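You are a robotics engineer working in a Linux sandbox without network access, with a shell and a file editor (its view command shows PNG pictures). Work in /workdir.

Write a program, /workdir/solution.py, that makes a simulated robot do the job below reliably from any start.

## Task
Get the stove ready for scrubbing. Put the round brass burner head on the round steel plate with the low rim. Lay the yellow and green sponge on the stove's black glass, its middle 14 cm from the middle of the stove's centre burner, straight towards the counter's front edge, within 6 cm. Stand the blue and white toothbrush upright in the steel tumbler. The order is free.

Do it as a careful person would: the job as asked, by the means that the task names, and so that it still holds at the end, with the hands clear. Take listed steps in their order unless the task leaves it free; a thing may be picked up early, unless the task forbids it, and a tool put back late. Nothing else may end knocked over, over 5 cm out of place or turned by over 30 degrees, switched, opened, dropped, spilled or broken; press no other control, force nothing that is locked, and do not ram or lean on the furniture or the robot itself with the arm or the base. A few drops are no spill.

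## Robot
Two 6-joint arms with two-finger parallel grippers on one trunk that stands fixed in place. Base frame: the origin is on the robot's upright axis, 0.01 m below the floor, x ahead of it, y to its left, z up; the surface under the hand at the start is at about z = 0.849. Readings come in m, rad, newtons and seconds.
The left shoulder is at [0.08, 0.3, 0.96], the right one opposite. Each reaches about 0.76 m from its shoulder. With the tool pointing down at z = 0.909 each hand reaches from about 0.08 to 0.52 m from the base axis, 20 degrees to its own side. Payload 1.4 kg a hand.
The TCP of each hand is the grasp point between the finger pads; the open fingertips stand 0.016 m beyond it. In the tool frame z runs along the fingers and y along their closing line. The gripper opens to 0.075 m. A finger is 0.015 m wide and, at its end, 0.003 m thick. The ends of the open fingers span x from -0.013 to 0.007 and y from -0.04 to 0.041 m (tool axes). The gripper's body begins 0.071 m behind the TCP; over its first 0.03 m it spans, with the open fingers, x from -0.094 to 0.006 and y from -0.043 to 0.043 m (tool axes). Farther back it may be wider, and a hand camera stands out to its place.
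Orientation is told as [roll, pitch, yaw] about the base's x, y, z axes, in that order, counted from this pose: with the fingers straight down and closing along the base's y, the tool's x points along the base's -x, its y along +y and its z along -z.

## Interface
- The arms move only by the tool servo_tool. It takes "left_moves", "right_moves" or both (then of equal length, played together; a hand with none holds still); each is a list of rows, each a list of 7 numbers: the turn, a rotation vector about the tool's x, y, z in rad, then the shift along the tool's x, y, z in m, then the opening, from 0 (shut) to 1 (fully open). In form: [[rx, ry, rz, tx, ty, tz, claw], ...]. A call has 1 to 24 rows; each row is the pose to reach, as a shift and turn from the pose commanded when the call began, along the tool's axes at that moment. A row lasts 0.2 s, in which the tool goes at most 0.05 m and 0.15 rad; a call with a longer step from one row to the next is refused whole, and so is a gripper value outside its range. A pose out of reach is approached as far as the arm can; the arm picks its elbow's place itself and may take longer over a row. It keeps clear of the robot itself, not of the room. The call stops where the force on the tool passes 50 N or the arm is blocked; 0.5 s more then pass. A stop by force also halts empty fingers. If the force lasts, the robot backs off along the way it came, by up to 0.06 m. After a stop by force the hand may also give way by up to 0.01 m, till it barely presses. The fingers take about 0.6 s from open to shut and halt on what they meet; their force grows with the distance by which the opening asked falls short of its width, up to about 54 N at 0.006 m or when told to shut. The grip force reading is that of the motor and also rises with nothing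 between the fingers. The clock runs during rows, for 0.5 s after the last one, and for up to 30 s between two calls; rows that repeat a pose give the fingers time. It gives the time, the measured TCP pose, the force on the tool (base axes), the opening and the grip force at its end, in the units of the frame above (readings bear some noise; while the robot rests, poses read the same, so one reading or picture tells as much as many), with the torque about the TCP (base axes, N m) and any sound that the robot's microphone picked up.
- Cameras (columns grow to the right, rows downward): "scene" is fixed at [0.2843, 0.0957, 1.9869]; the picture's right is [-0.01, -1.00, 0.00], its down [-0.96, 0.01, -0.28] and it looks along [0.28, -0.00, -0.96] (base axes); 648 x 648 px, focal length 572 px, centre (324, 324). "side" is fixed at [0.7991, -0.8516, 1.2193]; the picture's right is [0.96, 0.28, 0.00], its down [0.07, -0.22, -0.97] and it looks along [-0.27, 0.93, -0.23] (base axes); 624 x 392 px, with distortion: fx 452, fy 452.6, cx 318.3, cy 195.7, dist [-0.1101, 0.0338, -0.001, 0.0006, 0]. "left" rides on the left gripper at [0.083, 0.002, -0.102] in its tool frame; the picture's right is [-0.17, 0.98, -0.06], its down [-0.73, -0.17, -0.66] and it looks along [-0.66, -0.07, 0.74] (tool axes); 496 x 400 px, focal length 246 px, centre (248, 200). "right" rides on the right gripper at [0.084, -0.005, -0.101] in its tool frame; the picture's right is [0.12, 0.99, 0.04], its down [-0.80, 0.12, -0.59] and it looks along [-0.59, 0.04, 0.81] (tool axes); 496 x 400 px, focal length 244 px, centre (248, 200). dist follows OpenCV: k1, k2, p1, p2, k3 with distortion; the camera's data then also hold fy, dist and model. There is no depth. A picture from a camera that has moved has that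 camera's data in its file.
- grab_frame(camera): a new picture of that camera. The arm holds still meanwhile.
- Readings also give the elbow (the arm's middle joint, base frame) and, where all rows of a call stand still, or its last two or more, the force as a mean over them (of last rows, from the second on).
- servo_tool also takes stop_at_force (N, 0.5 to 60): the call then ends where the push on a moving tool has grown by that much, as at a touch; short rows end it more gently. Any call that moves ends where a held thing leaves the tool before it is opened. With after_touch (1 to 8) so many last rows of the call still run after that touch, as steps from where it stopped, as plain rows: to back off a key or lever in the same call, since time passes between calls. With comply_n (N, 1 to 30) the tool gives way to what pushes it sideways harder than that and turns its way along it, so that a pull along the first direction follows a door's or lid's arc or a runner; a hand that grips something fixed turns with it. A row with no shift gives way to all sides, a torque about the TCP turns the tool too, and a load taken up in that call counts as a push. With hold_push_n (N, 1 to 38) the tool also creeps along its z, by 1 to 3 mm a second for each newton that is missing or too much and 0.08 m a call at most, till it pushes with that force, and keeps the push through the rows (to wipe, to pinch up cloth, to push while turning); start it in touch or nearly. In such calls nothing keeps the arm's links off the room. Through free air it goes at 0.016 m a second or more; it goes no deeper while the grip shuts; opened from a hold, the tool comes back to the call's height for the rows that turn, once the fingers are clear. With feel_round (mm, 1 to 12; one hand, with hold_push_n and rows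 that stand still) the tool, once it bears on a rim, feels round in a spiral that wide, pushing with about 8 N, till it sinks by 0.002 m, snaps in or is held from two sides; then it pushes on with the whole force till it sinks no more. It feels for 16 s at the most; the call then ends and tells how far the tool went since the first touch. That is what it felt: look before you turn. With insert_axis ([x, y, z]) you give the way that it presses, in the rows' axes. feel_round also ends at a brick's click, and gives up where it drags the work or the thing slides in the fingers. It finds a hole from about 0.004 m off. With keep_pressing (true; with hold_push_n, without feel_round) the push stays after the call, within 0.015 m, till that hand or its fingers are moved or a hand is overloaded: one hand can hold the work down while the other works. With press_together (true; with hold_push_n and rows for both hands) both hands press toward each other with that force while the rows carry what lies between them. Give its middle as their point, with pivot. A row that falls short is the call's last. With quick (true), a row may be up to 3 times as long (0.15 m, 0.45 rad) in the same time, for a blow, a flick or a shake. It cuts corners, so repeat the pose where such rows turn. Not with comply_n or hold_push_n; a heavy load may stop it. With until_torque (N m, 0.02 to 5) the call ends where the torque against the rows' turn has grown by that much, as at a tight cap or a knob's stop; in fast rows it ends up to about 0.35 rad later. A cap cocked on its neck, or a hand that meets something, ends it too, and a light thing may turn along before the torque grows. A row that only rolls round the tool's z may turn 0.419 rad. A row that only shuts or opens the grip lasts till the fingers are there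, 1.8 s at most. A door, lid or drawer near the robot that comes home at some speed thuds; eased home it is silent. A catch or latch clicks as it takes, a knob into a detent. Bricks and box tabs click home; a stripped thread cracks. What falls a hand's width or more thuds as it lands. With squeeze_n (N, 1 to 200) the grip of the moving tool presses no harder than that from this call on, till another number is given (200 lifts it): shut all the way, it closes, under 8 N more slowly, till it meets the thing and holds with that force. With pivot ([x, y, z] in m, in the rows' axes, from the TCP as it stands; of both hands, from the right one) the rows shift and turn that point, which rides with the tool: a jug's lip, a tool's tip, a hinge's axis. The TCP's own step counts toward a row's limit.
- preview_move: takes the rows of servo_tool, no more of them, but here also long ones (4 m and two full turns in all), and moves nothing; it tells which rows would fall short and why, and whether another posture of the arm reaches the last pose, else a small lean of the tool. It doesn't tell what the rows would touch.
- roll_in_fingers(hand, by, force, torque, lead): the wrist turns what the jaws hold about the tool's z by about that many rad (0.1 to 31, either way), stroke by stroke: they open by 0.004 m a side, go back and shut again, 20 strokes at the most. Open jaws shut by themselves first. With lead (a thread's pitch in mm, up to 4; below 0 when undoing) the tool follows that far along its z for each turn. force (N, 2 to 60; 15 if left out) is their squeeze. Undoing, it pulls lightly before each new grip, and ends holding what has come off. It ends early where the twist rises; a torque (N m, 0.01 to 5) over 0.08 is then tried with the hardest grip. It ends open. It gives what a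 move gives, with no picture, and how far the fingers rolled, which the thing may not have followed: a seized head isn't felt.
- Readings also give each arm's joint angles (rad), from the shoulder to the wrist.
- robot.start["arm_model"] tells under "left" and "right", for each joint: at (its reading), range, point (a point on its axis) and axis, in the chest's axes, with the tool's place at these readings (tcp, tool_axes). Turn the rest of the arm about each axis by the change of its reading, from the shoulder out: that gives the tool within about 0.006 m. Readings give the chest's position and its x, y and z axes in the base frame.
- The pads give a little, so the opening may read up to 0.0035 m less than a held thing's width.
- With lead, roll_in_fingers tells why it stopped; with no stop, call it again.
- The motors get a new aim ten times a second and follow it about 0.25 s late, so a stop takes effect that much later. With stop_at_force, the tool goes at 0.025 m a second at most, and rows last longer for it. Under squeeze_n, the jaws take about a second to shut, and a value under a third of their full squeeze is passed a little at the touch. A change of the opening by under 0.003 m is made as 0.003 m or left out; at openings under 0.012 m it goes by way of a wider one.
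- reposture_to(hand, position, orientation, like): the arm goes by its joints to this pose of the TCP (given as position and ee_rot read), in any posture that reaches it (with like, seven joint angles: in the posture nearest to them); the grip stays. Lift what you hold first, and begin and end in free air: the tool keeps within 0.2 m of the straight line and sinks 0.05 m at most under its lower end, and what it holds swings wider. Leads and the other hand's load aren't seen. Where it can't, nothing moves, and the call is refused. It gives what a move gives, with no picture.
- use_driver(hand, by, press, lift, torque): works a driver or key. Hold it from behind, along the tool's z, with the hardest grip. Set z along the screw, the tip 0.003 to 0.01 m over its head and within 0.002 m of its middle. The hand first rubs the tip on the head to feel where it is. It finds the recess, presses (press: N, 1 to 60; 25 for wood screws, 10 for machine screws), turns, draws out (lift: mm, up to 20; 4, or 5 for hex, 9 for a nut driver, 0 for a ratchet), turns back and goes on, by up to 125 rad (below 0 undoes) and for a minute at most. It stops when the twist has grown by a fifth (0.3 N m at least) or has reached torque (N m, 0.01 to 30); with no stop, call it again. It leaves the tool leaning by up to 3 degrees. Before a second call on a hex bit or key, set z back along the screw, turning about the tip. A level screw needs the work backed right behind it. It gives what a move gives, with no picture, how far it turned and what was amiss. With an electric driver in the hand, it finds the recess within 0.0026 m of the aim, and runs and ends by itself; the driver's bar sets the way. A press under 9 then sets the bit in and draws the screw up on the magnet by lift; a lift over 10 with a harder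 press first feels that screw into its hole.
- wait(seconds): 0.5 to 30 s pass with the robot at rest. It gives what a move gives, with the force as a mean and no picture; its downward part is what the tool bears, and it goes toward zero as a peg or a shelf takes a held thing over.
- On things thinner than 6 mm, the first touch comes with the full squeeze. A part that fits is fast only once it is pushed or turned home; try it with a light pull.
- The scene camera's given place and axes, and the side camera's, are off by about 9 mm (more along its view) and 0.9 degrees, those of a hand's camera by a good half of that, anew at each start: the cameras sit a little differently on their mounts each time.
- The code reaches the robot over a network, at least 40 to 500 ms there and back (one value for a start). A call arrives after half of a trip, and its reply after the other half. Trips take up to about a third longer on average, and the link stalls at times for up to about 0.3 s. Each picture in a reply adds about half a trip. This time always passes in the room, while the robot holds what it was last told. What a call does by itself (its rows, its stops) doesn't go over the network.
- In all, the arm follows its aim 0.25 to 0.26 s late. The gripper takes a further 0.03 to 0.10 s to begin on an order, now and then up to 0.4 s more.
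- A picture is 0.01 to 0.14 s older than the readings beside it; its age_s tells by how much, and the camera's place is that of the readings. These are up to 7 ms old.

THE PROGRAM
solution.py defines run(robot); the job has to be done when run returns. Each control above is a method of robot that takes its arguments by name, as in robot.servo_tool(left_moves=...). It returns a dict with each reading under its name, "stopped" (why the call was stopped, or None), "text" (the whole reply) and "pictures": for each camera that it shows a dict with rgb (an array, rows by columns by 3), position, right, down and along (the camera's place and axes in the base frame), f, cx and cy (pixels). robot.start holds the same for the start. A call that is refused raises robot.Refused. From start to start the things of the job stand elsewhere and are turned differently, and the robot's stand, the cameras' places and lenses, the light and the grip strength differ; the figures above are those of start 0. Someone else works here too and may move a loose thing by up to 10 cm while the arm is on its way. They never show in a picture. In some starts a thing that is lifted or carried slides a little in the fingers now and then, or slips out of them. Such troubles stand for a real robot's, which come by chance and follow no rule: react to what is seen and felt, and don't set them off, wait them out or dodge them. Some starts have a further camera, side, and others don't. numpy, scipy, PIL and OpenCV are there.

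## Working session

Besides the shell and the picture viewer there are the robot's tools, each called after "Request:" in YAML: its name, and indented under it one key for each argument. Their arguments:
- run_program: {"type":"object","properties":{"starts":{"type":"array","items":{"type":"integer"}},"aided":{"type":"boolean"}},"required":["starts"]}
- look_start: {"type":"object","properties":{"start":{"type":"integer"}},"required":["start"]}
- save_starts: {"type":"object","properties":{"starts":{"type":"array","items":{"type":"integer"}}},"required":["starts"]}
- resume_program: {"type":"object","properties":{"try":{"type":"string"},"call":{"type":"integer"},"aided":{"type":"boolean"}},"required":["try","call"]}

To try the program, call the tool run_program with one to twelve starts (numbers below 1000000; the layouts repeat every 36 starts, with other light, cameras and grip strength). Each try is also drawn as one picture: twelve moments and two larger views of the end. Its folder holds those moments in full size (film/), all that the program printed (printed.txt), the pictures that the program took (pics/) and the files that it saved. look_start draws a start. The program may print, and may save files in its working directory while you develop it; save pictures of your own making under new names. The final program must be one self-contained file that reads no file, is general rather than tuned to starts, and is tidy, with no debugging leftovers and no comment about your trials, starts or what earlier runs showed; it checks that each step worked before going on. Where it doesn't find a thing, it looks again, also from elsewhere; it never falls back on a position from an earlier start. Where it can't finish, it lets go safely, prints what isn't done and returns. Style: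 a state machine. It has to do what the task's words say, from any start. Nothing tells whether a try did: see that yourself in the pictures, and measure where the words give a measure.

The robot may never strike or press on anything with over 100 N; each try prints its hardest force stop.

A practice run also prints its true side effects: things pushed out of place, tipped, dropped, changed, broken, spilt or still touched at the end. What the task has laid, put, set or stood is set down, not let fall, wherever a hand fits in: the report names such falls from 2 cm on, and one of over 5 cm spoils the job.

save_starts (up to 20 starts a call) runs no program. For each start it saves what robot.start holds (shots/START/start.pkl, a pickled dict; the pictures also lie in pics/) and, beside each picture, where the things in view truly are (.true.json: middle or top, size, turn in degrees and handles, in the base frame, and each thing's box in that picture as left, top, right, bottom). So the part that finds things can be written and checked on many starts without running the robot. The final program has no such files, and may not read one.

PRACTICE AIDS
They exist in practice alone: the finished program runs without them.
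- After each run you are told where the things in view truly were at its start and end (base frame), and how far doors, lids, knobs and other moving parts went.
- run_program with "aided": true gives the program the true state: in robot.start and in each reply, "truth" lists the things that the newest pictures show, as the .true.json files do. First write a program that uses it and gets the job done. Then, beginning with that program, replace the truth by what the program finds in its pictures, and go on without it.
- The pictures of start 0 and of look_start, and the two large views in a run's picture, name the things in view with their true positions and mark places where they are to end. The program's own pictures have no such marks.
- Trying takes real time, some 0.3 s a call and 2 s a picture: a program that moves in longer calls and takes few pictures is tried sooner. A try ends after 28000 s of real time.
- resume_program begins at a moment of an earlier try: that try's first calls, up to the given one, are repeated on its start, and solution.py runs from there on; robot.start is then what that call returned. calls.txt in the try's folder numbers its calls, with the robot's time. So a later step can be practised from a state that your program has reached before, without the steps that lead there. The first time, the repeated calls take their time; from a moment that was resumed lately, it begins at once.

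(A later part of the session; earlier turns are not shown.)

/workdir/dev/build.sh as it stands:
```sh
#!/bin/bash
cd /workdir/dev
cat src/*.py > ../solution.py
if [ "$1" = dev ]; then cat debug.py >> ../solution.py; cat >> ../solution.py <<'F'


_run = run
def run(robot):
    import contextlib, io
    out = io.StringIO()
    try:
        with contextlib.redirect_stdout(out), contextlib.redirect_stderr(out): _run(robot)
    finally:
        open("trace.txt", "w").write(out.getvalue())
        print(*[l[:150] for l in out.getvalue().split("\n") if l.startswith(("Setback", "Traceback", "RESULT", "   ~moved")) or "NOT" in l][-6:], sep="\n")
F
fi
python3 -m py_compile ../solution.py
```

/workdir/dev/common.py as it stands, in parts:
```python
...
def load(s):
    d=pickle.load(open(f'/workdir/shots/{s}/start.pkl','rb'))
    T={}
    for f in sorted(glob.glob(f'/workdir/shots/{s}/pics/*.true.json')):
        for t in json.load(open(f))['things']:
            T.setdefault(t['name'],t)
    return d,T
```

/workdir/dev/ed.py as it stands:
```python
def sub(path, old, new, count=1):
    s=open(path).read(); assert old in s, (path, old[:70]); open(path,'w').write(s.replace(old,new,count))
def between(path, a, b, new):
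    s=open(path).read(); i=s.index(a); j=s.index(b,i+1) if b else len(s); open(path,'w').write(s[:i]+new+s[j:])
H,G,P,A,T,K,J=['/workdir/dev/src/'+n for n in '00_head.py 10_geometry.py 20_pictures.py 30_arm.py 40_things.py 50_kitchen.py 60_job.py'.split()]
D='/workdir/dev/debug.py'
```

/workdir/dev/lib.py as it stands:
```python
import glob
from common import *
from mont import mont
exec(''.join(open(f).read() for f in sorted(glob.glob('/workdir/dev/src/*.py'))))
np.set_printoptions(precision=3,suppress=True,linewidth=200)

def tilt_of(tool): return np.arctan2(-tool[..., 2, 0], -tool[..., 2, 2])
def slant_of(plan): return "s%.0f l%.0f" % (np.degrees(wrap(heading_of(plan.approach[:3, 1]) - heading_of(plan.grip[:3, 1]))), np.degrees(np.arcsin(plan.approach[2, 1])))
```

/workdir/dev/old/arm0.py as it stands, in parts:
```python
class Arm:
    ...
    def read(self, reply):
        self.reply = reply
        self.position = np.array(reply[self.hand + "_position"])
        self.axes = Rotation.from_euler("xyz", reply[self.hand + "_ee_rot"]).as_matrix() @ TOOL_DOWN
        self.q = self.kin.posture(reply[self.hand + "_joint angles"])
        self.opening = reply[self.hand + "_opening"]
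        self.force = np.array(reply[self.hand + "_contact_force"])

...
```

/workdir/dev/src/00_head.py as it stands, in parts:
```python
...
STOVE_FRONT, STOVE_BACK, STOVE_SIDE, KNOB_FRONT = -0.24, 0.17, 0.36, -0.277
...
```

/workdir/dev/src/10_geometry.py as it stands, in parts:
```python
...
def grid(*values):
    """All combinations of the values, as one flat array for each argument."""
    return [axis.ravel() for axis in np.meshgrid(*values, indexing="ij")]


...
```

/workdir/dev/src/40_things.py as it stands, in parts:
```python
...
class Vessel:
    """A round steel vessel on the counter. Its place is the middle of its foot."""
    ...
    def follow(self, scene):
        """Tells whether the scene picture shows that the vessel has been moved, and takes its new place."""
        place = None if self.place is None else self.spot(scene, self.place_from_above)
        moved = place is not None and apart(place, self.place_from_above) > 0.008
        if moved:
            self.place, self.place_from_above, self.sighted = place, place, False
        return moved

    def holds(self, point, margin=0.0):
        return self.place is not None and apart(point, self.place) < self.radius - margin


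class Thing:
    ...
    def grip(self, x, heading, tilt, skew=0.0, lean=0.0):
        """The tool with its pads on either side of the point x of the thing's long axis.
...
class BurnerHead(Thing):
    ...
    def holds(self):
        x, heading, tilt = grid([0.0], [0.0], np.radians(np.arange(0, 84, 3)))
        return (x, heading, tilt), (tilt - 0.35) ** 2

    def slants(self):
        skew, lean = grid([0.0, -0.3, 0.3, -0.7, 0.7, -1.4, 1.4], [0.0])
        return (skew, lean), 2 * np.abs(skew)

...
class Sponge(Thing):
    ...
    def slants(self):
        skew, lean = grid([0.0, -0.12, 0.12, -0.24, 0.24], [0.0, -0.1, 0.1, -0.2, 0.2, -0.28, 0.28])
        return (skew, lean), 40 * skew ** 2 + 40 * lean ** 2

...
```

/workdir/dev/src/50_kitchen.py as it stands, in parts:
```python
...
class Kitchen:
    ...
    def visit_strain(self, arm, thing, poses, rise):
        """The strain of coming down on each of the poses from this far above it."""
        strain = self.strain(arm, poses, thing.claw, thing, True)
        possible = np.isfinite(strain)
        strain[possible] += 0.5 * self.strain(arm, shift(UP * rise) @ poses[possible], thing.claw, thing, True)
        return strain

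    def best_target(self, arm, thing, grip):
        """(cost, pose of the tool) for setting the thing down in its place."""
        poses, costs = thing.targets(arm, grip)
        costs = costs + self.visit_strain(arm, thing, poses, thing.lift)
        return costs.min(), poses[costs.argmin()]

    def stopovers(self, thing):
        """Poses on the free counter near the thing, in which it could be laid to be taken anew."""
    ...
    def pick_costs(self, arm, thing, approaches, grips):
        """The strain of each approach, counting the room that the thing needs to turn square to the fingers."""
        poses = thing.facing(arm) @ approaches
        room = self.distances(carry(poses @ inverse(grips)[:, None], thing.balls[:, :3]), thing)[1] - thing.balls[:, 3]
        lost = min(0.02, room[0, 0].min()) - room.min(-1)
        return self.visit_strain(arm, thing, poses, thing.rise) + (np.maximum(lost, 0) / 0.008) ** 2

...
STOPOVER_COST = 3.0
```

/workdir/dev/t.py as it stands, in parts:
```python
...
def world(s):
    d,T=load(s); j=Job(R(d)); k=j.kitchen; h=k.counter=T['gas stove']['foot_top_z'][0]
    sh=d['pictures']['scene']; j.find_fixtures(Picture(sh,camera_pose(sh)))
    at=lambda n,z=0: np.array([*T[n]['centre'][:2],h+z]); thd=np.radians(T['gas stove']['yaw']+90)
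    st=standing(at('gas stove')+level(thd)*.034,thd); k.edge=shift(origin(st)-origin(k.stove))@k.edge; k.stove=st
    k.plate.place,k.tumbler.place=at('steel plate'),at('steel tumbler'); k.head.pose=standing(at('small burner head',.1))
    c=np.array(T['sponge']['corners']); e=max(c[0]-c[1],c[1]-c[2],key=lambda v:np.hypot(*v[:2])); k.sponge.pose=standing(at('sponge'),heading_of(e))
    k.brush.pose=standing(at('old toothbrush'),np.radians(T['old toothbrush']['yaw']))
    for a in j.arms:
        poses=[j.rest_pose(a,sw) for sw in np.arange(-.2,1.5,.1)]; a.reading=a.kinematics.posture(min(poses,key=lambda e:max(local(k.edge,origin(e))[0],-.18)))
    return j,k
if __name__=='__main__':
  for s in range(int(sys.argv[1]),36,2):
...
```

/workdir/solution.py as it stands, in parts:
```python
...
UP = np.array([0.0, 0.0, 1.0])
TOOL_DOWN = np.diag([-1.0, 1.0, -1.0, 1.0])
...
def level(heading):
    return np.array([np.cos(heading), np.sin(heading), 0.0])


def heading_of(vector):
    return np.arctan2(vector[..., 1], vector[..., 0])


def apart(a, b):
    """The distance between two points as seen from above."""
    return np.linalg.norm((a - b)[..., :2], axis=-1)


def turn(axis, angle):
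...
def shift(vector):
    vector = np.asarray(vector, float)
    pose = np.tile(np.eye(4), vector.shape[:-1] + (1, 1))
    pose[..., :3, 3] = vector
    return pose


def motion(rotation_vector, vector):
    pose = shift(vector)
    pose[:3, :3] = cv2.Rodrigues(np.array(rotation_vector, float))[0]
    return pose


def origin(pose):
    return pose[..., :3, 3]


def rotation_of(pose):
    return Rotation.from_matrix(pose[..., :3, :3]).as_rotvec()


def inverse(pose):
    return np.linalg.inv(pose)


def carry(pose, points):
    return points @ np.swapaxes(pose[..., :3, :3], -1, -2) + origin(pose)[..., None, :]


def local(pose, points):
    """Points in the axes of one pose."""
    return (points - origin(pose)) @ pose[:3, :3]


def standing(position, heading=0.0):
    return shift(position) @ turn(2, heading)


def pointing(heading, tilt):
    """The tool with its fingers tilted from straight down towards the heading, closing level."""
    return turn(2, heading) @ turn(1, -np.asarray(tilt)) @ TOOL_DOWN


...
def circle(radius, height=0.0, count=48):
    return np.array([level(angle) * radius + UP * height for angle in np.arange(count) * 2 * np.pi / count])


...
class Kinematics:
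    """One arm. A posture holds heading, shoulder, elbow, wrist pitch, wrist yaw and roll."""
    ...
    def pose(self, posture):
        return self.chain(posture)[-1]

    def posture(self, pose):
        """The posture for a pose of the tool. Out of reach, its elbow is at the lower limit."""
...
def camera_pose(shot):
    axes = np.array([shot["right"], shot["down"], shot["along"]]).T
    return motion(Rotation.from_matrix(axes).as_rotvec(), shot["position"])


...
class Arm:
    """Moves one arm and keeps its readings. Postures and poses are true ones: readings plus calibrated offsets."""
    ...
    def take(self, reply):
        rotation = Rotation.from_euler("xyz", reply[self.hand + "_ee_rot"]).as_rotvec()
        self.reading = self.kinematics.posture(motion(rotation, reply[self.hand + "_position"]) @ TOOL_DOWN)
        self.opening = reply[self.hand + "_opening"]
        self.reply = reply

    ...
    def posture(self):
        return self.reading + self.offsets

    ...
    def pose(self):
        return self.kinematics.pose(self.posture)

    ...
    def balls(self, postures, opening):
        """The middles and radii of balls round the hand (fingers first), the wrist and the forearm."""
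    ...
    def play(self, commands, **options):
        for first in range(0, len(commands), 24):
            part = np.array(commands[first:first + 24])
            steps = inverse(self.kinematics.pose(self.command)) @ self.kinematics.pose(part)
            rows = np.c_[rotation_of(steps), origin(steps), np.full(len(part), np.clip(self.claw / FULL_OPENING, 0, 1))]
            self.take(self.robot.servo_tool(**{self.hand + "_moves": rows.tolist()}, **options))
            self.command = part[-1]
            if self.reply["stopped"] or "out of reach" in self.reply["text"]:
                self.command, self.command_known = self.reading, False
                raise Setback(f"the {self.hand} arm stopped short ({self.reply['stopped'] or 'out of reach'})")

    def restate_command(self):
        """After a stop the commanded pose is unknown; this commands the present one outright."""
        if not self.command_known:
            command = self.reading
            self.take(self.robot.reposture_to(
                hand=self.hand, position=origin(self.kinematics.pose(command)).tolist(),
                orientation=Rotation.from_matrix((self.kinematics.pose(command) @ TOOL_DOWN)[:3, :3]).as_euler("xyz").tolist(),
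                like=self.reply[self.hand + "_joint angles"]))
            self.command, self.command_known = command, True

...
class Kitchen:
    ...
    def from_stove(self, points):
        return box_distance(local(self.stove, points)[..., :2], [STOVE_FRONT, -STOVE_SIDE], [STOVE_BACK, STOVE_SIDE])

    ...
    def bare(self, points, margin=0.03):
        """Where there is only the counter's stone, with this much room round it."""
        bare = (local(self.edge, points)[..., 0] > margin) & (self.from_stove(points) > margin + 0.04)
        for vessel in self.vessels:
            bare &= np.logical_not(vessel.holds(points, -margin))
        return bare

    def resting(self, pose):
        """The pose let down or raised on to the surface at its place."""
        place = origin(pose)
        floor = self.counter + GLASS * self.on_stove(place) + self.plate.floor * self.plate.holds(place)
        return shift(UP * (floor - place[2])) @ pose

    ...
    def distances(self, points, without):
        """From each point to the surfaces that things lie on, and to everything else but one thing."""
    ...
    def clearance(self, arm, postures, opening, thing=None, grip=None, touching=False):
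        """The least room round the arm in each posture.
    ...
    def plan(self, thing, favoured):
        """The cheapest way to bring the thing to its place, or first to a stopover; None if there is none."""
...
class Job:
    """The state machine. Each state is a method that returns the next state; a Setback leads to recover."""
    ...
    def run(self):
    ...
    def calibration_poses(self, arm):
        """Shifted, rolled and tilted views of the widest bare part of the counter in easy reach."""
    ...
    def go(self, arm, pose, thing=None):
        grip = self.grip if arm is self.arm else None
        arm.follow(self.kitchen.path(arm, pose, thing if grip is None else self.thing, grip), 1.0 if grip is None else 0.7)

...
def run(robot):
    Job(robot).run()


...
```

Request:
run_program:
  starts: [1,2,4,5]
  aided: true

```text
start 1: the program crashed; ended at 0 s after 0 calls; force stops 0; side effects: none; picture: runs/008_start1/film.png
truly, at the start (base frame, m): small burner head middle [0.786, 0.294, 0.961], turned -85.0 degrees; steel plate middle [0.588, 0.078, 0.862], turned 165.0 degrees; sponge middle [0.573, 0.321, 0.865]; gas stove middle [0.94, 0.309, 0.906], turned -85.0 degrees; old toothbrush middle [0.566, -0.264, 0.857], turned 118.0 degrees; steel tumbler middle [0.665, -0.211, 0.895], turned 19.0 degrees; large burner knob middle [0.717, 0.352, 0.909], turned to 0.0 degrees (shut 0.0, open 170.0); small burner knob middle [0.723, 0.286, 0.909], turned to 0.0 degrees (shut 0.0, open 170.0); medium burner knob middle [0.729, 0.22, 0.909], turned to 0.0 degrees (shut 0.0, open 170.0); top stove unit pan drawer middle [0.717, 0.138, 0.729], slid to 0.0 (shut 0.0, open 0.475)
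truly, at the end (base frame, m): small burner head middle [0.786, 0.294, 0.961], turned -85.0 degrees; steel plate middle [0.588, 0.078, 0.862], turned 165.0 degrees; sponge middle [0.573, 0.321, 0.865]; gas stove middle [0.94, 0.309, 0.906], turned -85.0 degrees; old toothbrush middle [0.566, -0.264, 0.857], turned 118.0 degrees; steel tumbler middle [0.665, -0.211, 0.895], turned 19.0 degrees; large burner knob middle [0.717, 0.352, 0.909], turned to 0.0 degrees (shut 0.0, open 170.0); small burner knob middle [0.723, 0.286, 0.909], turned to 0.0 degrees (shut 0.0, open 170.0); medium burner knob middle [0.729, 0.22, 0.909], turned to 0.0 degrees (shut 0.0, open 170.0); top stove unit pan drawer middle [0.717, 0.138, 0.729], slid to 0.0 (shut 0.0, open 0.475)
truly, parts that move: large burner knob turns from 0 (shut) to 170 (open) degrees: 0 at the start, 0 to 0 on the way, 0 at the end; small burner knob turns from 0 (shut) to 170 (open) degrees: 0 at the start, 0 to 0 on the way, 0 at the end; medium burner knob turns from 0 (shut) to 170 (open) degrees: 0 at the start, 0 to 0 on the way, 0 at the end; top stove unit pan drawer slides from 0 (shut) to 475 (open) mm: 0 at the start, 0 to 0 on the way, 0 at the end
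Traceback (most recent call last):
  File "solution.py", line 857, in <module>
    class Toothbrush(Thing):
  File "solution.py", line 864, in Toothbrush
    rise, lift, grip_height = 0.03, TUMBLER_RIM + 0.03, BRUSH_AXIS
                                    ^^^^^^^^^^^
NameError: name 'TUMBLER_RIM' is not defined

start 2: the program crashed; ended at 0 s after 0 calls; force stops 0; side effects: none; picture: runs/008_start2/film.png
truly, at the start (base frame, m): small burner head middle [0.025, 0.867, 0.946], turned -1.0 degrees; steel plate middle [0.227, 0.604, 0.847], turned 5.0 degrees; sponge middle [-0.001, 0.607, 0.85]; gas stove middle [0.026, 1.022, 0.891], turned -1.0 degrees; old toothbrush middle [0.565, 0.682, 0.842], turned 117.0 degrees; steel tumbler middle [0.466, 0.609, 0.88], turned 3.0 degrees
truly, at the end (base frame, m): small burner head middle [0.025, 0.867, 0.946], turned -1.0 degrees; steel plate middle [0.227, 0.604, 0.847], turned 5.0 degrees; sponge middle [-0.001, 0.607, 0.85]; gas stove middle [0.026, 1.022, 0.891], turned -1.0 degrees; old toothbrush middle [0.565, 0.682, 0.842], turned 117.0 degrees; steel tumbler middle [0.466, 0.609, 0.88], turned 3.0 degrees
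Traceback (most recent call last):
  File "solution.py", line 857, in <module>
    class Toothbrush(Thing):
  File "solution.py", line 864, in Toothbrush
    rise, lift, grip_height = 0.03, TUMBLER_RIM + 0.03, BRUSH_AXIS
                                    ^^^^^^^^^^^
NameError: name 'TUMBLER_RIM' is not defined

start 4: the program crashed; ended at 0 s after 0 calls; force stops 0; side effects: none; picture: runs/008_start4/film.png
truly, at the start (base frame, m): small burner head middle [0.751, 0.251, 0.945], turned -87.0 degrees; steel plate middle [0.525, 0.069, 0.846], turned -177.0 degrees; sponge middle [0.575, 0.28, 0.849]; gas stove middle [0.906, 0.26, 0.89], turned -87.0 degrees; old toothbrush middle [0.484, -0.343, 0.841], turned -55.0 degrees; steel tumbler middle [0.619, -0.318, 0.879], turned -33.0 degrees; large burner knob middle [0.685, 0.312, 0.893], turned to 0.0 degrees (shut 0.0, open 170.0); small burner knob middle [0.688, 0.246, 0.893], turned to 0.0 degrees (shut 0.0, open 170.0); medium burner knob middle [0.691, 0.18, 0.893], turned to 0.0 degrees (shut 0.0, open 170.0); top stove unit pan drawer middle [0.646, 0.111, 0.713], slid to 0.0 (shut 0.0, open 0.475)
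truly, at the end (base frame, m): small burner head middle [0.751, 0.251, 0.945], turned -87.0 degrees; steel plate middle [0.525, 0.069, 0.846], turned -177.0 degrees; sponge middle [0.575, 0.28, 0.849]; gas stove middle [0.906, 0.26, 0.89], turned -87.0 degrees; old toothbrush middle [0.484, -0.343, 0.841], turned -55.0 degrees; steel tumbler middle [0.619, -0.318, 0.879], turned -33.0 degrees; large burner knob middle [0.685, 0.312, 0.893], turned to 0.0 degrees (shut 0.0, open 170.0); small burner knob middle [0.688, 0.246, 0.893], turned to 0.0 degrees (shut 0.0, open 170.0); medium burner knob middle [0.691, 0.18, 0.893], turned to 0.0 degrees (shut 0.0, open 170.0); top stove unit pan drawer middle [0.646, 0.111, 0.713], slid to 0.0 (shut 0.0, open 0.475)
truly, parts that move: large burner knob turns from 0 (shut) to 170 (open) degrees: 0 at the start, 0 to 0 on the way, 0 at the end; small burner knob turns from 0 (shut) to 170 (open) degrees: 0 at the start, 0 to 0 on the way, 0 at the end; medium burner knob turns from 0 (shut) to 170 (open) degrees: 0 at the start, 0 to 0 on the way, 0 at the end; top stove unit pan drawer slides from 0 (shut) to 475 (open) mm: 0 at the start, 0 to 0 on the way, 0 at the end
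Traceback (most recent call last):
  File "solution.py", line 857, in <module>
    class Toothbrush(Thing):
  File "solution.py", line 864, in Toothbrush
    rise, lift, grip_height = 0.03, TUMBLER_RIM + 0.03, BRUSH_AXIS
                                    ^^^^^^^^^^^
NameError: name 'TUMBLER_RIM' is not defined

start 5: the program crashed; ended at 0 s after 0 calls; force stops 0; side effects: none; picture: runs/008_start5/film.png
truly, at the start (base frame, m): small burner head middle [0.691, 0.376, 0.961], turned -95.0 degrees; steel plate middle [0.444, 0.114, 0.862], turned 175.0 degrees; sponge middle [0.456, 0.437, 0.865]; gas stove middle [0.846, 0.364, 0.906], turned -95.0 degrees; old toothbrush middle [0.343, -0.197, 0.857], turned 59.0 degrees; steel tumbler middle [0.483, -0.149, 0.895], turned -77.0 degrees; medium burner knob middle [0.623, 0.313, 0.909], turned to 0.0 degrees (shut 0.0, open 170.0); top stove unit pan drawer middle [0.569, 0.25, 0.729], slid to 0.0 (shut 0.0, open 0.475); small burner knob middle [0.628, 0.379, 0.909], turned to 0.0 degrees (shut 0.0, open 170.0); pan support middle [0.587, -0.479, 0.875], turned -104.0 degrees; large burner knob middle [0.633, 0.444, 0.909], turned to 0.0 degrees (shut 0.0, open 170.0); lighter button middle [0.55, -0.64, 0.86], slid to -0.0 (shut 0.0, open 0.016); medium burner drip tray middle [0.746, 0.127, 0.947], turned -95.0 degrees; gas lighter middle [0.543, -0.734, 0.86], turned -95.0 degrees; middle stove unit pan drawer middle [0.563, 0.25, 0.494], slid to 0.0 (shut 0.0, open 0.475); pan support middle [0.808, -0.165, 0.875], turned -87.0 degrees
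truly, at the end (base frame, m): small burner head middle [0.691, 0.376, 0.961], turned -95.0 degrees; steel plate middle [0.444, 0.114, 0.862], turned 175.0 degrees; sponge middle [0.456, 0.437, 0.865]; gas stove middle [0.846, 0.364, 0.906], turned -95.0 degrees; old toothbrush middle [0.343, -0.197, 0.857], turned 59.0 degrees; steel tumbler middle [0.483, -0.149, 0.895], turned -77.0 degrees; medium burner knob middle [0.623, 0.313, 0.909], turned to 0.0 degrees (shut 0.0, open 170.0); top stove unit pan drawer middle [0.569, 0.25, 0.729], slid to 0.0 (shut 0.0, open 0.475); small burner knob middle [0.628, 0.379, 0.909], turned to 0.0 degrees (shut 0.0, open 170.0); pan support middle [0.587, -0.479, 0.875], turned -104.0 degrees; large burner knob middle [0.633, 0.444, 0.909], turned to 0.0 degrees (shut 0.0, open 170.0); lighter button middle [0.55, -0.64, 0.86], slid to -0.0 (shut 0.0, open 0.016); medium burner drip tray middle [0.746, 0.127, 0.947], turned -95.0 degrees; gas lighter middle [0.543, -0.734, 0.86], turned -95.0 degrees; middle stove unit pan drawer middle [0.563, 0.25, 0.494], slid to 0.0 (shut 0.0, open 0.475); pan support middle [0.808, -0.165, 0.875], turned -87.0 degrees
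truly, parts that move: medium burner knob turns from 0 (shut) to 170 (open) degrees: 0 at the start, 0 to 0 on the way, 0 at the end; top stove unit pan drawer slides from 0 (shut) to 475 (open) mm: 0 at the start, 0 to 0 on the way, 0 at the end; small burner knob turns from 0 (shut) to 170 (open) degrees: 0 at the start, 0 to 0 on the way, 0 at the end; large burner knob turns from 0 (shut) to 170 (open) degrees: 0 at the start, 0 to 0 on the way, 0 at the end; lighter button slides from 0 (shut) to 16 (open) mm: -0 at the start, -0 to -0 on the way, -0 at the end; middle stove unit pan drawer slides from 0 (shut) to 475 (open) mm: 0 at the start, 0 to 0 on the way, 0 at the end
Traceback (most recent call last):
  File "solution.py", line 857, in <module>
    class Toothbrush(Thing):
  File "solution.py", line 864, in Toothbrush
    rise, lift, grip_height = 0.03, TUMBLER_RIM + 0.03, BRUSH_AXIS
                                    ^^^^^^^^^^^
NameError: name 'TUMBLER_RIM' is not defined
```

```bash
cd /workdir/dev; sed -i 's/0.03, TUMBLER_RIM + 0.03, BRUSH_AXIS/0.03, 0.12, BRUSH_AXIS/' src/40_things.py
cat > names.py <<'E'
import dis,sys,builtins,types
src=open('/workdir/solution.py').read(); g={}; c=compile(src,'solution.py','exec'); exec(c,g)
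def walk(c):
    for i in dis.get_instructions(c):
        if i.opname=='LOAD_GLOBAL' and i.argval not in g and not hasattr(builtins,i.argval): print('UNDEFINED',i.argval,c.co_name)
    for k in c.co_consts:
        if isinstance(k,types.CodeType): walk(k)
walk(c)
E
sed -i 's#python3 -m py_compile ../solution.py#python3 names.py#' build.sh
cat > mock.py <<'E'
"""Kinematic mock: true perception, exact motion. mock.py first last step [jitter]"""
from t import *
import io,contextlib,traceback
class Refused(Exception): pass
class Mock:
    Refused=Refused
    def __init__(s,d):
        s.start=d; s.kin={h:Kinematics(d,h) for h in ('left','right')}; s.open={h:.075 for h in s.kin}; s.n=0
        s.pose={h:motion(Rotation.from_euler('xyz',d[h+'_ee_rot']).as_rotvec(),d[h+'_position'])@TOOL_DOWN for h in s.kin}
        s.mount={h:inverse(s.pose[h])@camera_pose(d['pictures'][h]) for h in s.kin}; s.worst=(9,''); s.held=None; s.out=0
    def reply(s,text=''):
        r=dict(stopped=None,text=text); s.n+=1
        for h,p in s.pose.items():
            r.update({h+'_position':origin(p).copy(),h+'_ee_rot':Rotation.from_matrix((p@TOOL_DOWN)[:3,:3]).as_euler('xyz'),h+'_opening':s.open[h],h+'_joint angles':[0]*7})
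        return r
    def reposture_to(s,**k): return s.reply()
    def servo_tool(s,left_moves=None,right_moves=None,**k):
        h='left' if left_moves else 'right'; rows=left_moves or right_moves; p0=prev=s.pose[h]; text=''; j=s.job; arm=j.arms[h=='right']
        for r in rows:
            p=p0@motion(r[:3],r[3:6]); st=inverse(prev)@p; prev=p
            if np.linalg.norm(origin(st))>.05 or np.linalg.norm(rotation_of(st))>.15: raise Refused('long row')
            q=s.kin[h].posture(p)
            if (q<Kinematics.LOW+[0,0,.001,0,0,0]).any() or (q>Kinematics.HIGH).any(): text='out of reach'; break
            s.pose[h]=p
            if s.held and arm is j.arm: s.held[0].pose=p@s.held[1]; s.out=max(s.out,-local(s.true.edge,origin(s.held[0].pose))[0])
            th=j.thing and s.true.things[j.kitchen.things.index(j.thing)]
            room=float(s.true.clearance(arm,q,s.open[h],th,None,True))
            if s.n>0 and room<s.worst[0]: s.worst=(room,[f.name for f in traceback.extract_stack() if hasattr(Job,f.name)][1]+(':'+th.name[:2] if th else ''))
        o=rows[-1][6]*.075
        if o==0 and not s.held:
            th=s.true.things[j.kitchen.things.index(j.thing)]; s.held=(th,inverse(j.plan.grip)); s.open[h]=np.mean(th.widths)
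        elif o>0:
            s.open[h]=o
            if s.held and arm is j.arm:
                th=s.held[0]; s.held=None; s.legs.append(th.name[:2]+h[0])
                th.pose=None if th.pose[2,0]>.8 else s.true.resting(standing(carry(th.pose,th.balls[:,:3]).mean(0),heading_of(th.pose[:3,0])))
        return s.reply(text)
    def grab_frame(s,camera):
        sh=dict(s.start['pictures'][camera]); sh['rgb']=np.full((8,8,3),99,np.uint8)
        if camera!='scene':
            c=s.pose[camera]@s.mount[camera]; sh.update(position=origin(c),right=c[:3,0],down=c[:3,1],along=c[:3,2])
        return dict(pictures={camera:sh})
def twin(x): return (*M.true.things,*M.true.vessels)[(*x.kitchen.things,*x.kitchen.vessels).index(x)]
def find(t,p): t.pose=twin(t).pose; t.upright=t.pose is None
def aim(t,p): t.pose=twin(t).pose; return True
for c in (BurnerHead,Sponge,Toothbrush): c.find=find; c.aim=aim; c.held_grip=lambda t,p,tool,grip:grip; c.handle_shows=lambda *a:False
Vessel.spot=lambda v,*a,**k:twin(v).place
def fix(j,p): j.kitchen.stove,j.kitchen.edge,j.kitchen.counter=M.true.stove,M.true.edge,M.true.counter; return True
def touch(a,pose,*x,**k): a.follow(a.kinematics.posture(shift(np.outer(np.linspace(a.pose[2,3]-pose[2,3],0,6)[1:],UP))@pose)); return 0.
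def calib(j,a,scene):
    inward=heading_of(j.kitchen.edge[:3,0]); j.go(a,shift(a.kinematics.base+level(inward)*.4+UP*.16)@pointing(inward,1.0))
    ps=j.calibration_poses(a); assert len(ps)>=6
    for p in ps: j.go(a,p)
    a.calibrated=True; a.counter=M.true.counter
Arm.touch_down=touch; Arm.lag=lambda a,p:np.zeros(6); Arm.STIFFNESS=np.full(6,1e9); Job.calibrate=calib
def jitter(k,rng):
    for _ in range(200):
        x=(k.sponge,k.brush,k.tumbler,k.plate,k.head)[rng.choice(5,p=[.3,.3,.15,.1,.15])]; d=level(rng.uniform(0,7))*rng.uniform(.04,.1)
        if isinstance(x,Vessel):
            old=x.place; pts=old+d+circle(x.radius,.01); x.place=None; ok=k.distances(pts,None)[1].min()>.012 and k.bare(pts,.0).all(); x.place=old+d*ok
        else:
            p=shift(d)@x.pose@turn(2,rng.uniform(-.5,.5)); pts=carry(p,x.balls[:,:3])
            ok=(k.distances(pts,x)[1]-x.balls[:,3]).min()>.012 and ((k.from_stove(pts)<-.02).all() and apart(origin(p),origin(k.stove))>.125 if x is k.head else k.bare(pts,.015).all())
            if ok: x.pose=p
        if ok: return getattr(x,'name',None) or 'vessel%.2f'%x.radius
if __name__=='__main__':
    ff=Job.find_fixtures
    for s in range(*map(int,sys.argv[1:4])):
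        Job.find_fixtures=ff; _,k=world(s%36); Job.find_fixtures=fix
        moved=jitter(k,np.random.default_rng(s)) if s>=36 else ''
        M=Mock(load(s%36)[0]); M.true=k; M.legs=[]; M.job=j=Job(M); k.arms=j.arms; out=io.StringIO(); t0=time.time()
        with contextlib.redirect_stdout(out): j.run()
        bad=Counter(l for l in out.getvalue().split('\n') if l and ('NOT' in l or not l.startswith('The') or 'not' in l))
        if bad or M.worst[0]<.008 or M.out>0 or len(M.legs)>4 or len(sys.argv)>4: print(s,moved,*M.legs,'room %.0f %s'%(M.worst[0]*1000,M.worst[1]),'out %.0f'%(M.out*1000),dict(bad) or '',flush=True)
E
cat > m2.sh <<'E'
export OMP_NUM_THREADS=1; cd /workdir/dev; (python3 mock.py $1 $2 2 $3 > o0.txt 2>&1 &  python3 mock.py $(($1+1)) $2 2 $3 > o1.txt 2>&1; wait); if grep -q Traceback o0.txt o1.txt; then tail -n 8 o0.txt o1.txt; else sort -n o0.txt o1.txt; fi
E
./build.sh dev; bash m2.sh 0 36
```

```text
2  bul spl tol room 6 grasp:to out 0 
24  bul spl tor room 5 grasp:sp out 0 
26  bur spr tor room 8 grasp:sp out 0 
34  bur spr room 15 raise_hands out 0 {'Setback: no grip brings the toothbrush to its place': 8, 'The toothbrush is NOT upright in the tumbler.': 1}
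```

```bash
cd /workdir/dev; cat > a.py <<'E'
from t import *
j,k=world(34); t=k.brush; arm=j.arms[1]
(holds, hc), (slants, sc) = t.holds(), t.slants()
grips, ap = t.grip(*holds), t.grip(*(e[:, None] for e in holds), *slants)
np.set_printoptions(precision=1)
print((k.pick_costs(arm,t,ap,grips)+sc).min(1).reshape(6,7)); print(np.array([k.best_target(arm,t,g)[0] for g in grips]).reshape(6,7)); so=k.stopovers(t); print(len(so))
np.set_printoptions(precision=2)
print(local(k.edge,origin(t.pose)),local(k.edge,k.tumbler.place),local(k.edge,k.plate.place),local(k.edge,arm.kinematics.base)); print(np.unique(local(k.edge,origin(so)).round(2),axis=0)[:,:2].T)
E
python3 a.py
```

```text
[[ inf  inf  inf  inf  inf  inf  inf]
 [ inf  inf 10.2  7.3  0.7  0.   0. ]
 [ inf  inf  inf  inf  inf  inf  inf]
 [ inf  inf  inf 10.2  4.5  0.   0. ]
 [ inf  inf  inf  inf  inf  inf  inf]
 [ inf 10.5  7.6  3.1  0.   0.   0. ]]
[[1.  1.1 1.2 4.1 inf inf inf]
 [inf inf inf inf inf inf inf]
 [inf inf inf inf inf inf inf]
 [inf inf inf inf inf inf inf]
 [0.3 0.3 0.3 1.1 4.7 inf inf]
 [inf inf inf inf inf inf inf]]
34
[ 0.11 -0.58  0.  ] [ 0.21 -0.48  0.  ] [ 0.1  -0.23  0.  ] [-0.21 -0.11  0.12]
[[ 0.08  0.08  0.08  0.12  0.12  0.12  0.16  0.2 ]
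 [-0.58 -0.54 -0.5  -0.58 -0.54 -0.5  -0.58 -0.58]]
```

```bash
cd /workdir/dev; python3 - <<'E'
from ed import *
between(K,'    def stopovers(','    def pick_costs(','''    def stopovers(self, thing):
        """Poses on the free counter, before the stove or near the thing, in which it could be laid to be taken anew."""
        here = local(self.edge, origin(thing.pose))[1]
        along = np.arange(min(here - 0.02, -STOVE_SIDE), max(here + 0.02, STOVE_SIDE), 0.04)
        inward, sideways, heading = grid([0.08, 0.12, 0.16, 0.2], along, np.arange(12) * np.pi / 6)
        poses = self.edge @ standing(np.c_[inward, sideways, 0 * inward], heading)
        points = carry(poses, thing.balls[:, :3])
        return poses[self.bare(points, 0.04).all(-1) & (self.distances(points, thing)[1].min(-1) > 0.04)]

''')
between(K,'            visits = {arm: self.visit_strain','                stop, hold = np','''            def visits(arm, costs):
                strain, useful = np.full((len(stopovers), len(grips)), np.inf), costs < costs.min() + 3
                strain[:, useful] = self.visit_strain(arm, thing, stopovers[:, None] @ grips[useful], thing.rise)
                return strain + costs

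            onward = np.min([visits(arm, hold_costs + finals[arm]).min(1) for arm in self.arms], 0)
            onward += STOPOVER_COST + 3 * apart(origin(stopovers), origin(thing.pose))
            for arm in self.arms:
                costs = visits(arm, picks[arm]) + onward[:, None]
''')
E
./build.sh dev; bash m2.sh 34 36 v
```

```text
34  bur spr tor tor room 15 raise_hands out 0 
35  bul spl tor room 18 grasp:bu out 0 
```

Request:
run_program:
  starts: [1,2,4]
  aided: true

```text
start 1: the program ran to its end; ended at 245 s after 225 calls; force stops 0; side effects: none; picture: runs/009_start1/film.png
truly, at the start (base frame, m): small burner head middle [0.786, 0.294, 0.961], turned -85.0 degrees; steel plate middle [0.588, 0.078, 0.862], turned 165.0 degrees; sponge middle [0.573, 0.321, 0.865]; gas stove middle [0.94, 0.309, 0.906], turned -85.0 degrees; old toothbrush middle [0.566, -0.264, 0.857], turned 118.0 degrees; steel tumbler middle [0.665, -0.211, 0.895], turned 19.0 degrees; large burner knob middle [0.717, 0.352, 0.909], turned to 0.0 degrees (shut 0.0, open 170.0); small burner knob middle [0.723, 0.286, 0.909], turned to 0.0 degrees (shut 0.0, open 170.0); medium burner knob middle [0.729, 0.22, 0.909], turned to 0.0 degrees (shut 0.0, open 170.0); top stove unit pan drawer middle [0.717, 0.138, 0.729], slid to 0.0 (shut 0.0, open 0.475)
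truly, at the end (base frame, m): small burner head middle [0.787, 0.293, 0.961], turned -85.0 degrees; steel plate middle [0.588, 0.078, 0.862], turned 165.0 degrees; sponge middle [0.573, 0.321, 0.865]; gas stove middle [0.94, 0.309, 0.906], turned -85.0 degrees; old toothbrush middle [0.566, -0.264, 0.857], turned 118.0 degrees; steel tumbler middle [0.665, -0.211, 0.895], turned 19.0 degrees; large burner knob middle [0.717, 0.352, 0.909], turned to 0.0 degrees (shut 0.0, open 170.0); small burner knob middle [0.723, 0.286, 0.909], turned to 0.0 degrees (shut 0.0, open 170.0); large burner drip tray middle [0.838, 0.542, 0.947], turned -85.0 degrees; medium burner knob middle [0.729, 0.22, 0.909], turned to 0.0 degrees (shut 0.0, open 170.0); hood fan switch middle [0.807, 0.38, 1.561], turned to -8.0 degrees (shut -8.0, open 8.0)
truly, parts that move: large burner knob turns from 0 (shut) to 170 (open) degrees: 0 at the start, 0 to 0 on the way, 0 at the end; small burner knob turns from 0 (shut) to 170 (open) degrees: 0 at the start, 0 to 0 on the way, 0 at the end; medium burner knob turns from 0 (shut) to 170 (open) degrees: 0 at the start, 0 to 0 on the way, 0 at the end; top stove unit pan drawer slides from 0 (shut) to 475 (open) mm: 0 at the start, 0 to 0 on the way, 0 at the end; hood fan switch turns from -8 (shut) to 8 (open) degrees: -8 at the start, -8 to -8 on the way, -8 at the end; hood light switch turns from -8 (shut) to 8 (open) degrees: -8 at the start, -8 to -8 on the way, -8 at the end
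Setback: the left arm stopped short (out of reach)
Setback: the left arm stopped short (out of reach)
The burner head is NOT on the plate.
The sponge is NOT on the glass before the centre burner.
The toothbrush is NOT upright in the tumbler.
RESULT head 293 z99 t0 | sponge 262 b401 z16 | brush 112 z8 t0 tumbler t0

start 2: the program ran to its end; ended at 371 s after 219 calls; force stops 0; side effects: none; picture: runs/009_start2/film.png
truly, at the start (base frame, m): small burner head middle [0.025, 0.867, 0.946], turned -1.0 degrees; steel plate middle [0.227, 0.604, 0.847], turned 5.0 degrees; sponge middle [-0.001, 0.607, 0.85]; gas stove middle [0.026, 1.022, 0.891], turned -1.0 degrees; old toothbrush middle [0.565, 0.682, 0.842], turned 117.0 degrees; steel tumbler middle [0.466, 0.609, 0.88], turned 3.0 degrees
truly, at the end (base frame, m): small burner head middle [0.231, 0.603, 0.85], turned -27.0 degrees; steel plate middle [0.227, 0.604, 0.847], turned 5.0 degrees; sponge middle [0.043, 0.906, 0.95]; gas stove middle [0.026, 1.022, 0.891], turned -1.0 degrees; old toothbrush middle [0.628, 0.695, 0.842], turned 97.0 degrees; steel tumbler middle [0.466, 0.609, 0.88], turned 3.0 degrees
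truly, parts that move: small burner knob turns from 0 (shut) to 170 (open) degrees: 0 at the start, 0 to 0 on the way, 0 at the end; medium burner knob turns from 0 (shut) to 170 (open) degrees: 0 at the start, 0 to 0 on the way, 0 at the end; large burner knob turns from 0 (shut) to 170 (open) degrees: 0 at the start, 0 to 0 on the way, 0 at the end; top stove unit pan drawer slides from 0 (shut) to 475 (open) mm: 0 at the start, 0 to 0 on the way, 0 at the end; middle stove unit pan drawer slides from 0 (shut) to 475 (open) mm: 0 at the start, 0 to 0 on the way, 0 at the end
Setback: no grip brings the toothbrush to its place
Setback: no grip brings the toothbrush to its place
Setback: no grip brings the toothbrush to its place
Setback: no grip brings the toothbrush to its place
The toothbrush is NOT upright in the tumbler.
RESULT head 4 z3 t0 | sponge 11 b151 z116 | brush 183 z8 t11 tumbler t0

start 4: the program ran to its end; ended at 336 s after 222 calls; force stops 0; side effects: none; picture: runs/009_start4/film.png
truly, at the start (base frame, m): small burner head middle [0.751, 0.251, 0.945], turned -87.0 degrees; steel plate middle [0.525, 0.069, 0.846], turned -177.0 degrees; sponge middle [0.575, 0.28, 0.849]; gas stove middle [0.906, 0.26, 0.89], turned -87.0 degrees; old toothbrush middle [0.484, -0.343, 0.841], turned -55.0 degrees; steel tumbler middle [0.619, -0.318, 0.879], turned -33.0 degrees; large burner knob middle [0.685, 0.312, 0.893], turned to 0.0 degrees (shut 0.0, open 170.0); small burner knob middle [0.688, 0.246, 0.893], turned to 0.0 degrees (shut 0.0, open 170.0); medium burner knob middle [0.691, 0.18, 0.893], turned to 0.0 degrees (shut 0.0, open 170.0); top stove unit pan drawer middle [0.646, 0.111, 0.713], slid to 0.0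 (shut 0.0, open 0.475)
truly, at the end (base frame, m): small burner head middle [0.492, 0.065, 0.849], turned -74.0 degrees; steel plate middle [0.525, 0.069, 0.846], turned -177.0 degrees; sponge middle [0.8, 0.26, 0.949]; gas stove middle [0.906, 0.26, 0.89], turned -87.0 degrees; old toothbrush middle [0.642, -0.318, 0.931], turned 2.0 degrees; steel tumbler middle [0.619, -0.318, 0.879], turned -33.0 degrees
truly, parts that move: large burner knob turns from 0 (shut) to 170 (open) degrees: 0 at the start, 0 to 0 on the way, 0 at the end; small burner knob turns from 0 (shut) to 170 (open) degrees: 0 at the start, 0 to 0 on the way, 0 at the end; medium burner knob turns from 0 (shut) to 170 (open) degrees: 0 at the start, 0 to 0 on the way, 0 at the end; top stove unit pan drawer slides from 0 (shut) to 475 (open) mm: 0 at the start, 0 to 0 on the way, 0 at the end; middle stove unit pan drawer slides from 0 (shut) to 475 (open) mm: 0 at the start, 0 to 0 on the way, 0 at the end; lighter button slides from 0 (shut) to 16 (open) mm: -0 at the start, -0 to -0 on the way, -0 at the end
Setback: the burner head is not where it was seen
Setback: the burner head is not where it was seen
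Setback: the burner head is not where it was seen
Setback: the burner head is not where it was seen
The burner head is NOT on the plate.
RESULT head 33 z3 t0 | sponge 4 b140 z116 | brush 23 z98 t78 tumbler t0
```

```bash
cd /workdir/runs; f(){ sed 's/  */ /g; s/\[ /[/g; s/array//; s/[()'"'"',]//g' | cut -c1-${1:-170}; }; echo == 1; sed -n '10,52p' 009_start1/trace.txt | grep -v "follow" | f 230; echo == 2; sed -n '/plan tooth/,$p' 009_start2/trace.txt | grep -v "follow\|found\|SURVEY" | head -32 | f; echo == 4; sed -n '/SET_DOWN/,$p' 009_start4/trace.txt | grep -v "follow" | head -12 | f;  sed -n '/plan sponge/,/plan tooth/p' 009_start4/trace.txt | grep -v "follow" | f
```

```text
== 1
 found plate [-20.3 2.9] tumbler [-18.2 6.5] | burner err [-21.9 1.3 -6.7] | sponge err [-19.4 2.8 -6.2] | toothb err [-21.4 4. -6.2] yaw 2
CHOOSE [call 28 t 38 cpu 8]
 plan burner head cost 2.49 left tilt 66 x -0.004 q [-0. 59. 45. 10. -0. -0.] skew 0 lean 0 stop None
APPROACH [call 28 t 38 cpu 9]
 aim True misfit 0.43 scale 0.999 err [-10.3 4.9 -8.3]
ALIGN [call 32 t 46 cpu 9]
 settle 0 miss [-1.3 -0.4 -0.2]
 aim True misfit 0.70 scale 1.001 err [2. 3.5 2.4]
 settle 10 miss [-29.9 0.4 -3.5]
 aim True misfit 0.77 scale 0.999 err [2.8 2.3 3.8]
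 settle 10 miss [-30.5 1. -7.4]
 aim False misfit inf scale nan err [2.8 2.3 3.8]
Setback: the burner head is gone from under the hand
RECOVER [call 57 t 68 cpu 10]
SURVEY [call 58 t 70 cpu 10]
 found plate [-20.3 2.9] tumbler [-18.2 6.5] | burner err [-21.6 1.2 -6.7] | sponge err [-19.9 2.9 -6.2] | toothb err [-22. 3.6 -6.2] yaw 2
CHOOSE [call 60 t 76 cpu 12]
 plan burner head cost 2.50 left tilt 66 x -0.004 q [-0. 59. 45. 10. -0. -0.] skew 0 lean 0 stop None
APPROACH [call 60 t 76 cpu 13]
 aim True misfit 0.37 scale 0.999 err [-9.9 4.7 -8. ]
ALIGN [call 64 t 84 cpu 13]
 settle 0 miss [-1.7 0.5 0. ]
 aim True misfit 0.60 scale 1.001 err [1.5 3.7 2.2]
 settle 10 miss [-28.8 0.1 -3.4]
 aim True misfit 0.80 scale 1.000 err [-0.2 2.5 1.6]
 settle 10 miss [-2.7 -0.8 3.1]
 aim True misfit 0.81 scale 1.000 err [2.4 2.3 2.9]
 settle 10 miss [-31.2 1. -8.4]
 aim False misfit inf scale nan err [2.4 2.3 2.9]
Setback: the burner head is gone from under the hand
RECOVER [call 100 t 114 cpu 14]
SURVEY [call 101 t 116 cpu 14]
 found plate [-20.3 2.9] tumbler [-18.2 6.5] | burner err [-21.8 1.4 -6.7] | sponge err [-19.4 3.1 -6.2] | toothb err [-22. 3.6 -6.2] yaw 2
CHOOSE [call 103 t 121 cpu 16]
 plan burner head cost 2.49 left tilt 66 x -0.004 q [-0. 59. 45. 10. -0. -0.] skew 0 lean 0 stop None
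APPROACH [call 103 t 121 cpu 17]
 aim True misfit 0.46 scale 0.999 err [-10.2 4.9 -8.5]
== 2
 plan toothbrush cost 12.88 left tilt -16 x 0.019 q [47. 64. 43. 47. 13. -97.] skew 26 lean -24 stop None
APPROACH [call 97 t 168 cpu 25]
 sight True [-27.4 7.2] [0.79 0.21]
 aim True misfit 0.28 scale 1.009 err [-23.5 13.7 4.3] yaw 2
ALIGN [call 103 t 181 cpu 25]
 settle 0 miss [-0.7 2. 3.1]
 aim True misfit 0.24 scale 0.999 err [-22. 19.3 4. ] yaw 5
GRASP [call 106 t 187 cpu 26]
 touch -2.2 miss [-0.2 -0.3 -2.5] z: 887.6/-0 884.6/1 882.2/1 877.1/-0 876.6/-0 872.8/2 872.9/2 872.4/5 872.2/4
Setback: the fingers missed the toothbrush
RECOVER [call 117 t 201 cpu 26]
CHOOSE [call 121 t 211 cpu 28]
 plan toothbrush cost 12.12 left tilt -16 x 0.039 q [47. 66. 40. 47. 8. -107.] skew 40 lean -24 stop None
APPROACH [call 121 t 211 cpu 28]
 sight True [-27.4 7.2] [0.78 0.23]
 aim True misfit 0.28 scale 1.003 err [-23.2 15.5 3.5] yaw 1 tilt 11/0
ALIGN [call 127 t 224 cpu 29]
 settle 0 miss [0.5 1. 2. ]
 aim True misfit 0.36 scale 0.998 err [-21.8 19.9 2.9] yaw 2 tilt 11/0
GRASP [call 130 t 230 cpu 29]
 touch -1.0 miss [-1.2 -1.3 -0.9] z: 887.9/0 879.3/1 882.4/0 877.3/0 873.6/1 873.6/3 873.1/5 872.6/7
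Setback: the fingers missed the toothbrush
RECOVER [call 140 t 243 cpu 29]
CHOOSE [call 144 t 253 cpu 32]
 plan toothbrush cost 12.57 left tilt 40 x 0.007 q [37. 64. 42. 36. -21. -48.] skew -26 lean -16 stop array[-14.8 609.6 852.6]
APPROACH [call 144 t 253 cpu 32]
 sight True [-27.4 7.2] [0.77 0.23]
 aim True misfit 0.61 scale 0.981 err [-23.7 18.1 -1.5] yaw 1
CHOOSE [call 150 t 265 cpu 33]
 plan toothbrush cost 12.58 left tilt 40 x -0.023 q [35. 63. 45. 35. -23. -51.] skew -26 lean -16 stop array[-2.1 584.7 852.6]
APPROACH [call 150 t 265 cpu 33]
 aim True misfit 0.69 scale 0.992 err [-20.8 27.7 -3.9] yaw 1
== 4
SET_DOWN [call 50 t 73 cpu 10]
 settle 0 miss [-2.2 -1.5 1.3]
 touch 9.1 miss [9.6 3.7 1.6] z: 866.6/1 856.9/3 853.5/2 851.3/1 850.7/1 850.4/3
SURVEY [call 58 t 84 cpu 11]
 found plate [15.4 -6.3] tumbler [14.1 -10.8] | burner err [90.2 -571.1 -10. ] | sponge err [17.5 -5. -5.5] | toothb err [15.1 -11.2 -5.5] yaw 1
CHOOSE [call 60 t 89 cpu 12]
 plan burner head cost 0.29 right tilt 30 x -0.004 q [-22. 52. 63. 35. 0. 0.] skew 0 lean 0 stop None
 matches 21 of 7 pictures
 calib right [0.1 0.3 -0.1 -0.5 -0.2 -1.9] mount [2.8 1.6 -15.1] counter 0.8266 [0.833 0.947] ties 73 stove [1.4 -6. ] goal [801.5 249.6 926.6] edge 2.4
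SURVEY [call 78 t 114 cpu 17]
 found plate [0.3 -2.3] tumbler [-0.3 -3. ] | burner err [75. -561.1 -10.4] | sponge err [1.1 -2.6 -5.9] | toothb err [-0.7 -2.6 -5.9] yaw 1
CHOOSE [call 80 t 120 cpu 19]
 plan sponge cost 2.34 left tilt 45 x -0.028 q [-12. 34. 99. 13. -30. -35.] skew 0 lean 0 stop None
 calib left [-0.7 0.4 -0.2 -3.6 0.7 5.3] mount [1.1 2.6 0.3] counter 0.8270 [0.833 0.947] ties 73 stove [19.6 -7.1] goal [819.7 248.9 927. ] edge 2.3
SURVEY [call 97 t 148 cpu 25]
 found plate [15.4 -6.3] tumbler [14.1 -10.8] | burner err [91.6 -571.6 -10. ] | sponge err [17.3 -4.8 -5.5] | toothb err [15.1 -11.2 -5.5] yaw 1
CHOOSE [call 98 t 148 cpu 27]
 plan burner head cost 0.08 right tilt 36 x -0.004 q [-22. 47. 75. 23. -0. -0.] skew 0 lean 0 stop None
 calib right [0.1 0.3 -0.1 -0.5 -0.2 -1.9] mount [2.8 1.6 -15.1] counter 0.8266 [0.833 0.947] ties 73 stove [1.4 -6. ] goal [801.5 249.6 926.6] edge 2.4
SURVEY [call 99 t 148 cpu 28]
 found plate [0.3 -2.3] tumbler [-0.3 -3. ] | burner DONE err [-1. -2.1 -7.4] | sponge err [1.1 -2.6 -5.9] | toothb err [-44. 57.3 -5.9] yaw -179
CHOOSE [call 100 t 148 cpu 30]
 plan sponge cost 2.31 left tilt 45 x -0.028 q [-12. 34. 99. 12. -30. -35.] skew 0 lean 0 stop None
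 calib left [-0.7 0.4 -0.2 -3.6 0.7 5.3] mount [1.1 2.6 0.3] counter 0.8270 [0.833 0.947] ties 73 stove [19.6 -7.1] goal [819.7 248.9 927. ] edge 2.3
SURVEY [call 101 t 148 cpu 31]
 found plate [15.4 -6.3] tumbler [14.1 -10.8] | burner DONE err [15.2 -8.1 -7. ] | sponge err [17.5 -4.7 -5.5] | toothb err [14.7 -11.4 -5.5] yaw 1
CHOOSE [call 102 t 148 cpu 33]
 plan sponge cost 2.95 left tilt 45 x -0.028 q [-11. 37. 93. 15. -30. -35.] skew 0 lean 0 stop None
APPROACH [call 102 t 148 cpu 34]
 aim True misfit 1.15 scale 1.009 err [10.3 -9.5 -1.6]
ALIGN [call 106 t 166 cpu 34]
 settle 0 miss [-0.5 -0.7 -1.1]
 aim True misfit 1.37 scale 1.003 err [8.2 -7.4 -0.1]
GRASP [call 109 t 169 cpu 34]
 touch 1.8 miss [0.9 -0.1 1.6] z: 877.9/2 866.9/2 860.9/2 857.6/1 853.9/3
 held misfit 1.17 scale 0.981 open 0.0472 seen err [10.9 -6.6 2.3] | assumed err [7.9 -9.7 4.5] | swing -4 slide [0.4 0.9 5.7]
TRANSPORT [call 117 t 180 cpu 34]
 target [765.9 252.5 955.7] tilt 69 q [-4. 59. 47. 4. -0. -0.] room 0.028
 held misfit 4.92 scale 1.092 open 0.0472 seen err [-1.2 -9. 5.3] | assumed err [-1.2 -9. 5.3] | swing 0 slide [0. 0. 0.]
SET_DOWN [call 120 t 185 cpu 35]
 settle 0 miss [-3. -0.2 -0.3]
 touch 4.9 miss [5.6 -1.7 -1.1] z: 958.7/1 958.6/2 955.5/-0 954.5/1 952.5/1 950.5/-0
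SURVEY [call 128 t 196 cpu 35]
 found plate [15.4 -6.3] tumbler [14.1 -10.8] | burner DONE err [15.2 -10.1 -7. ] | sponge DONE err [19.3 -2.8 -5.5] | toothb err [15.1 -11.2 -5.5] yaw 1
CHOOSE [call 130 t 202 cpu 37]
 plan toothbrush cost 1.15 right tilt -0 x 0.035 q [-14. 60. 47. 74. -0. 40.] skew 0 lean 0 stop None
```

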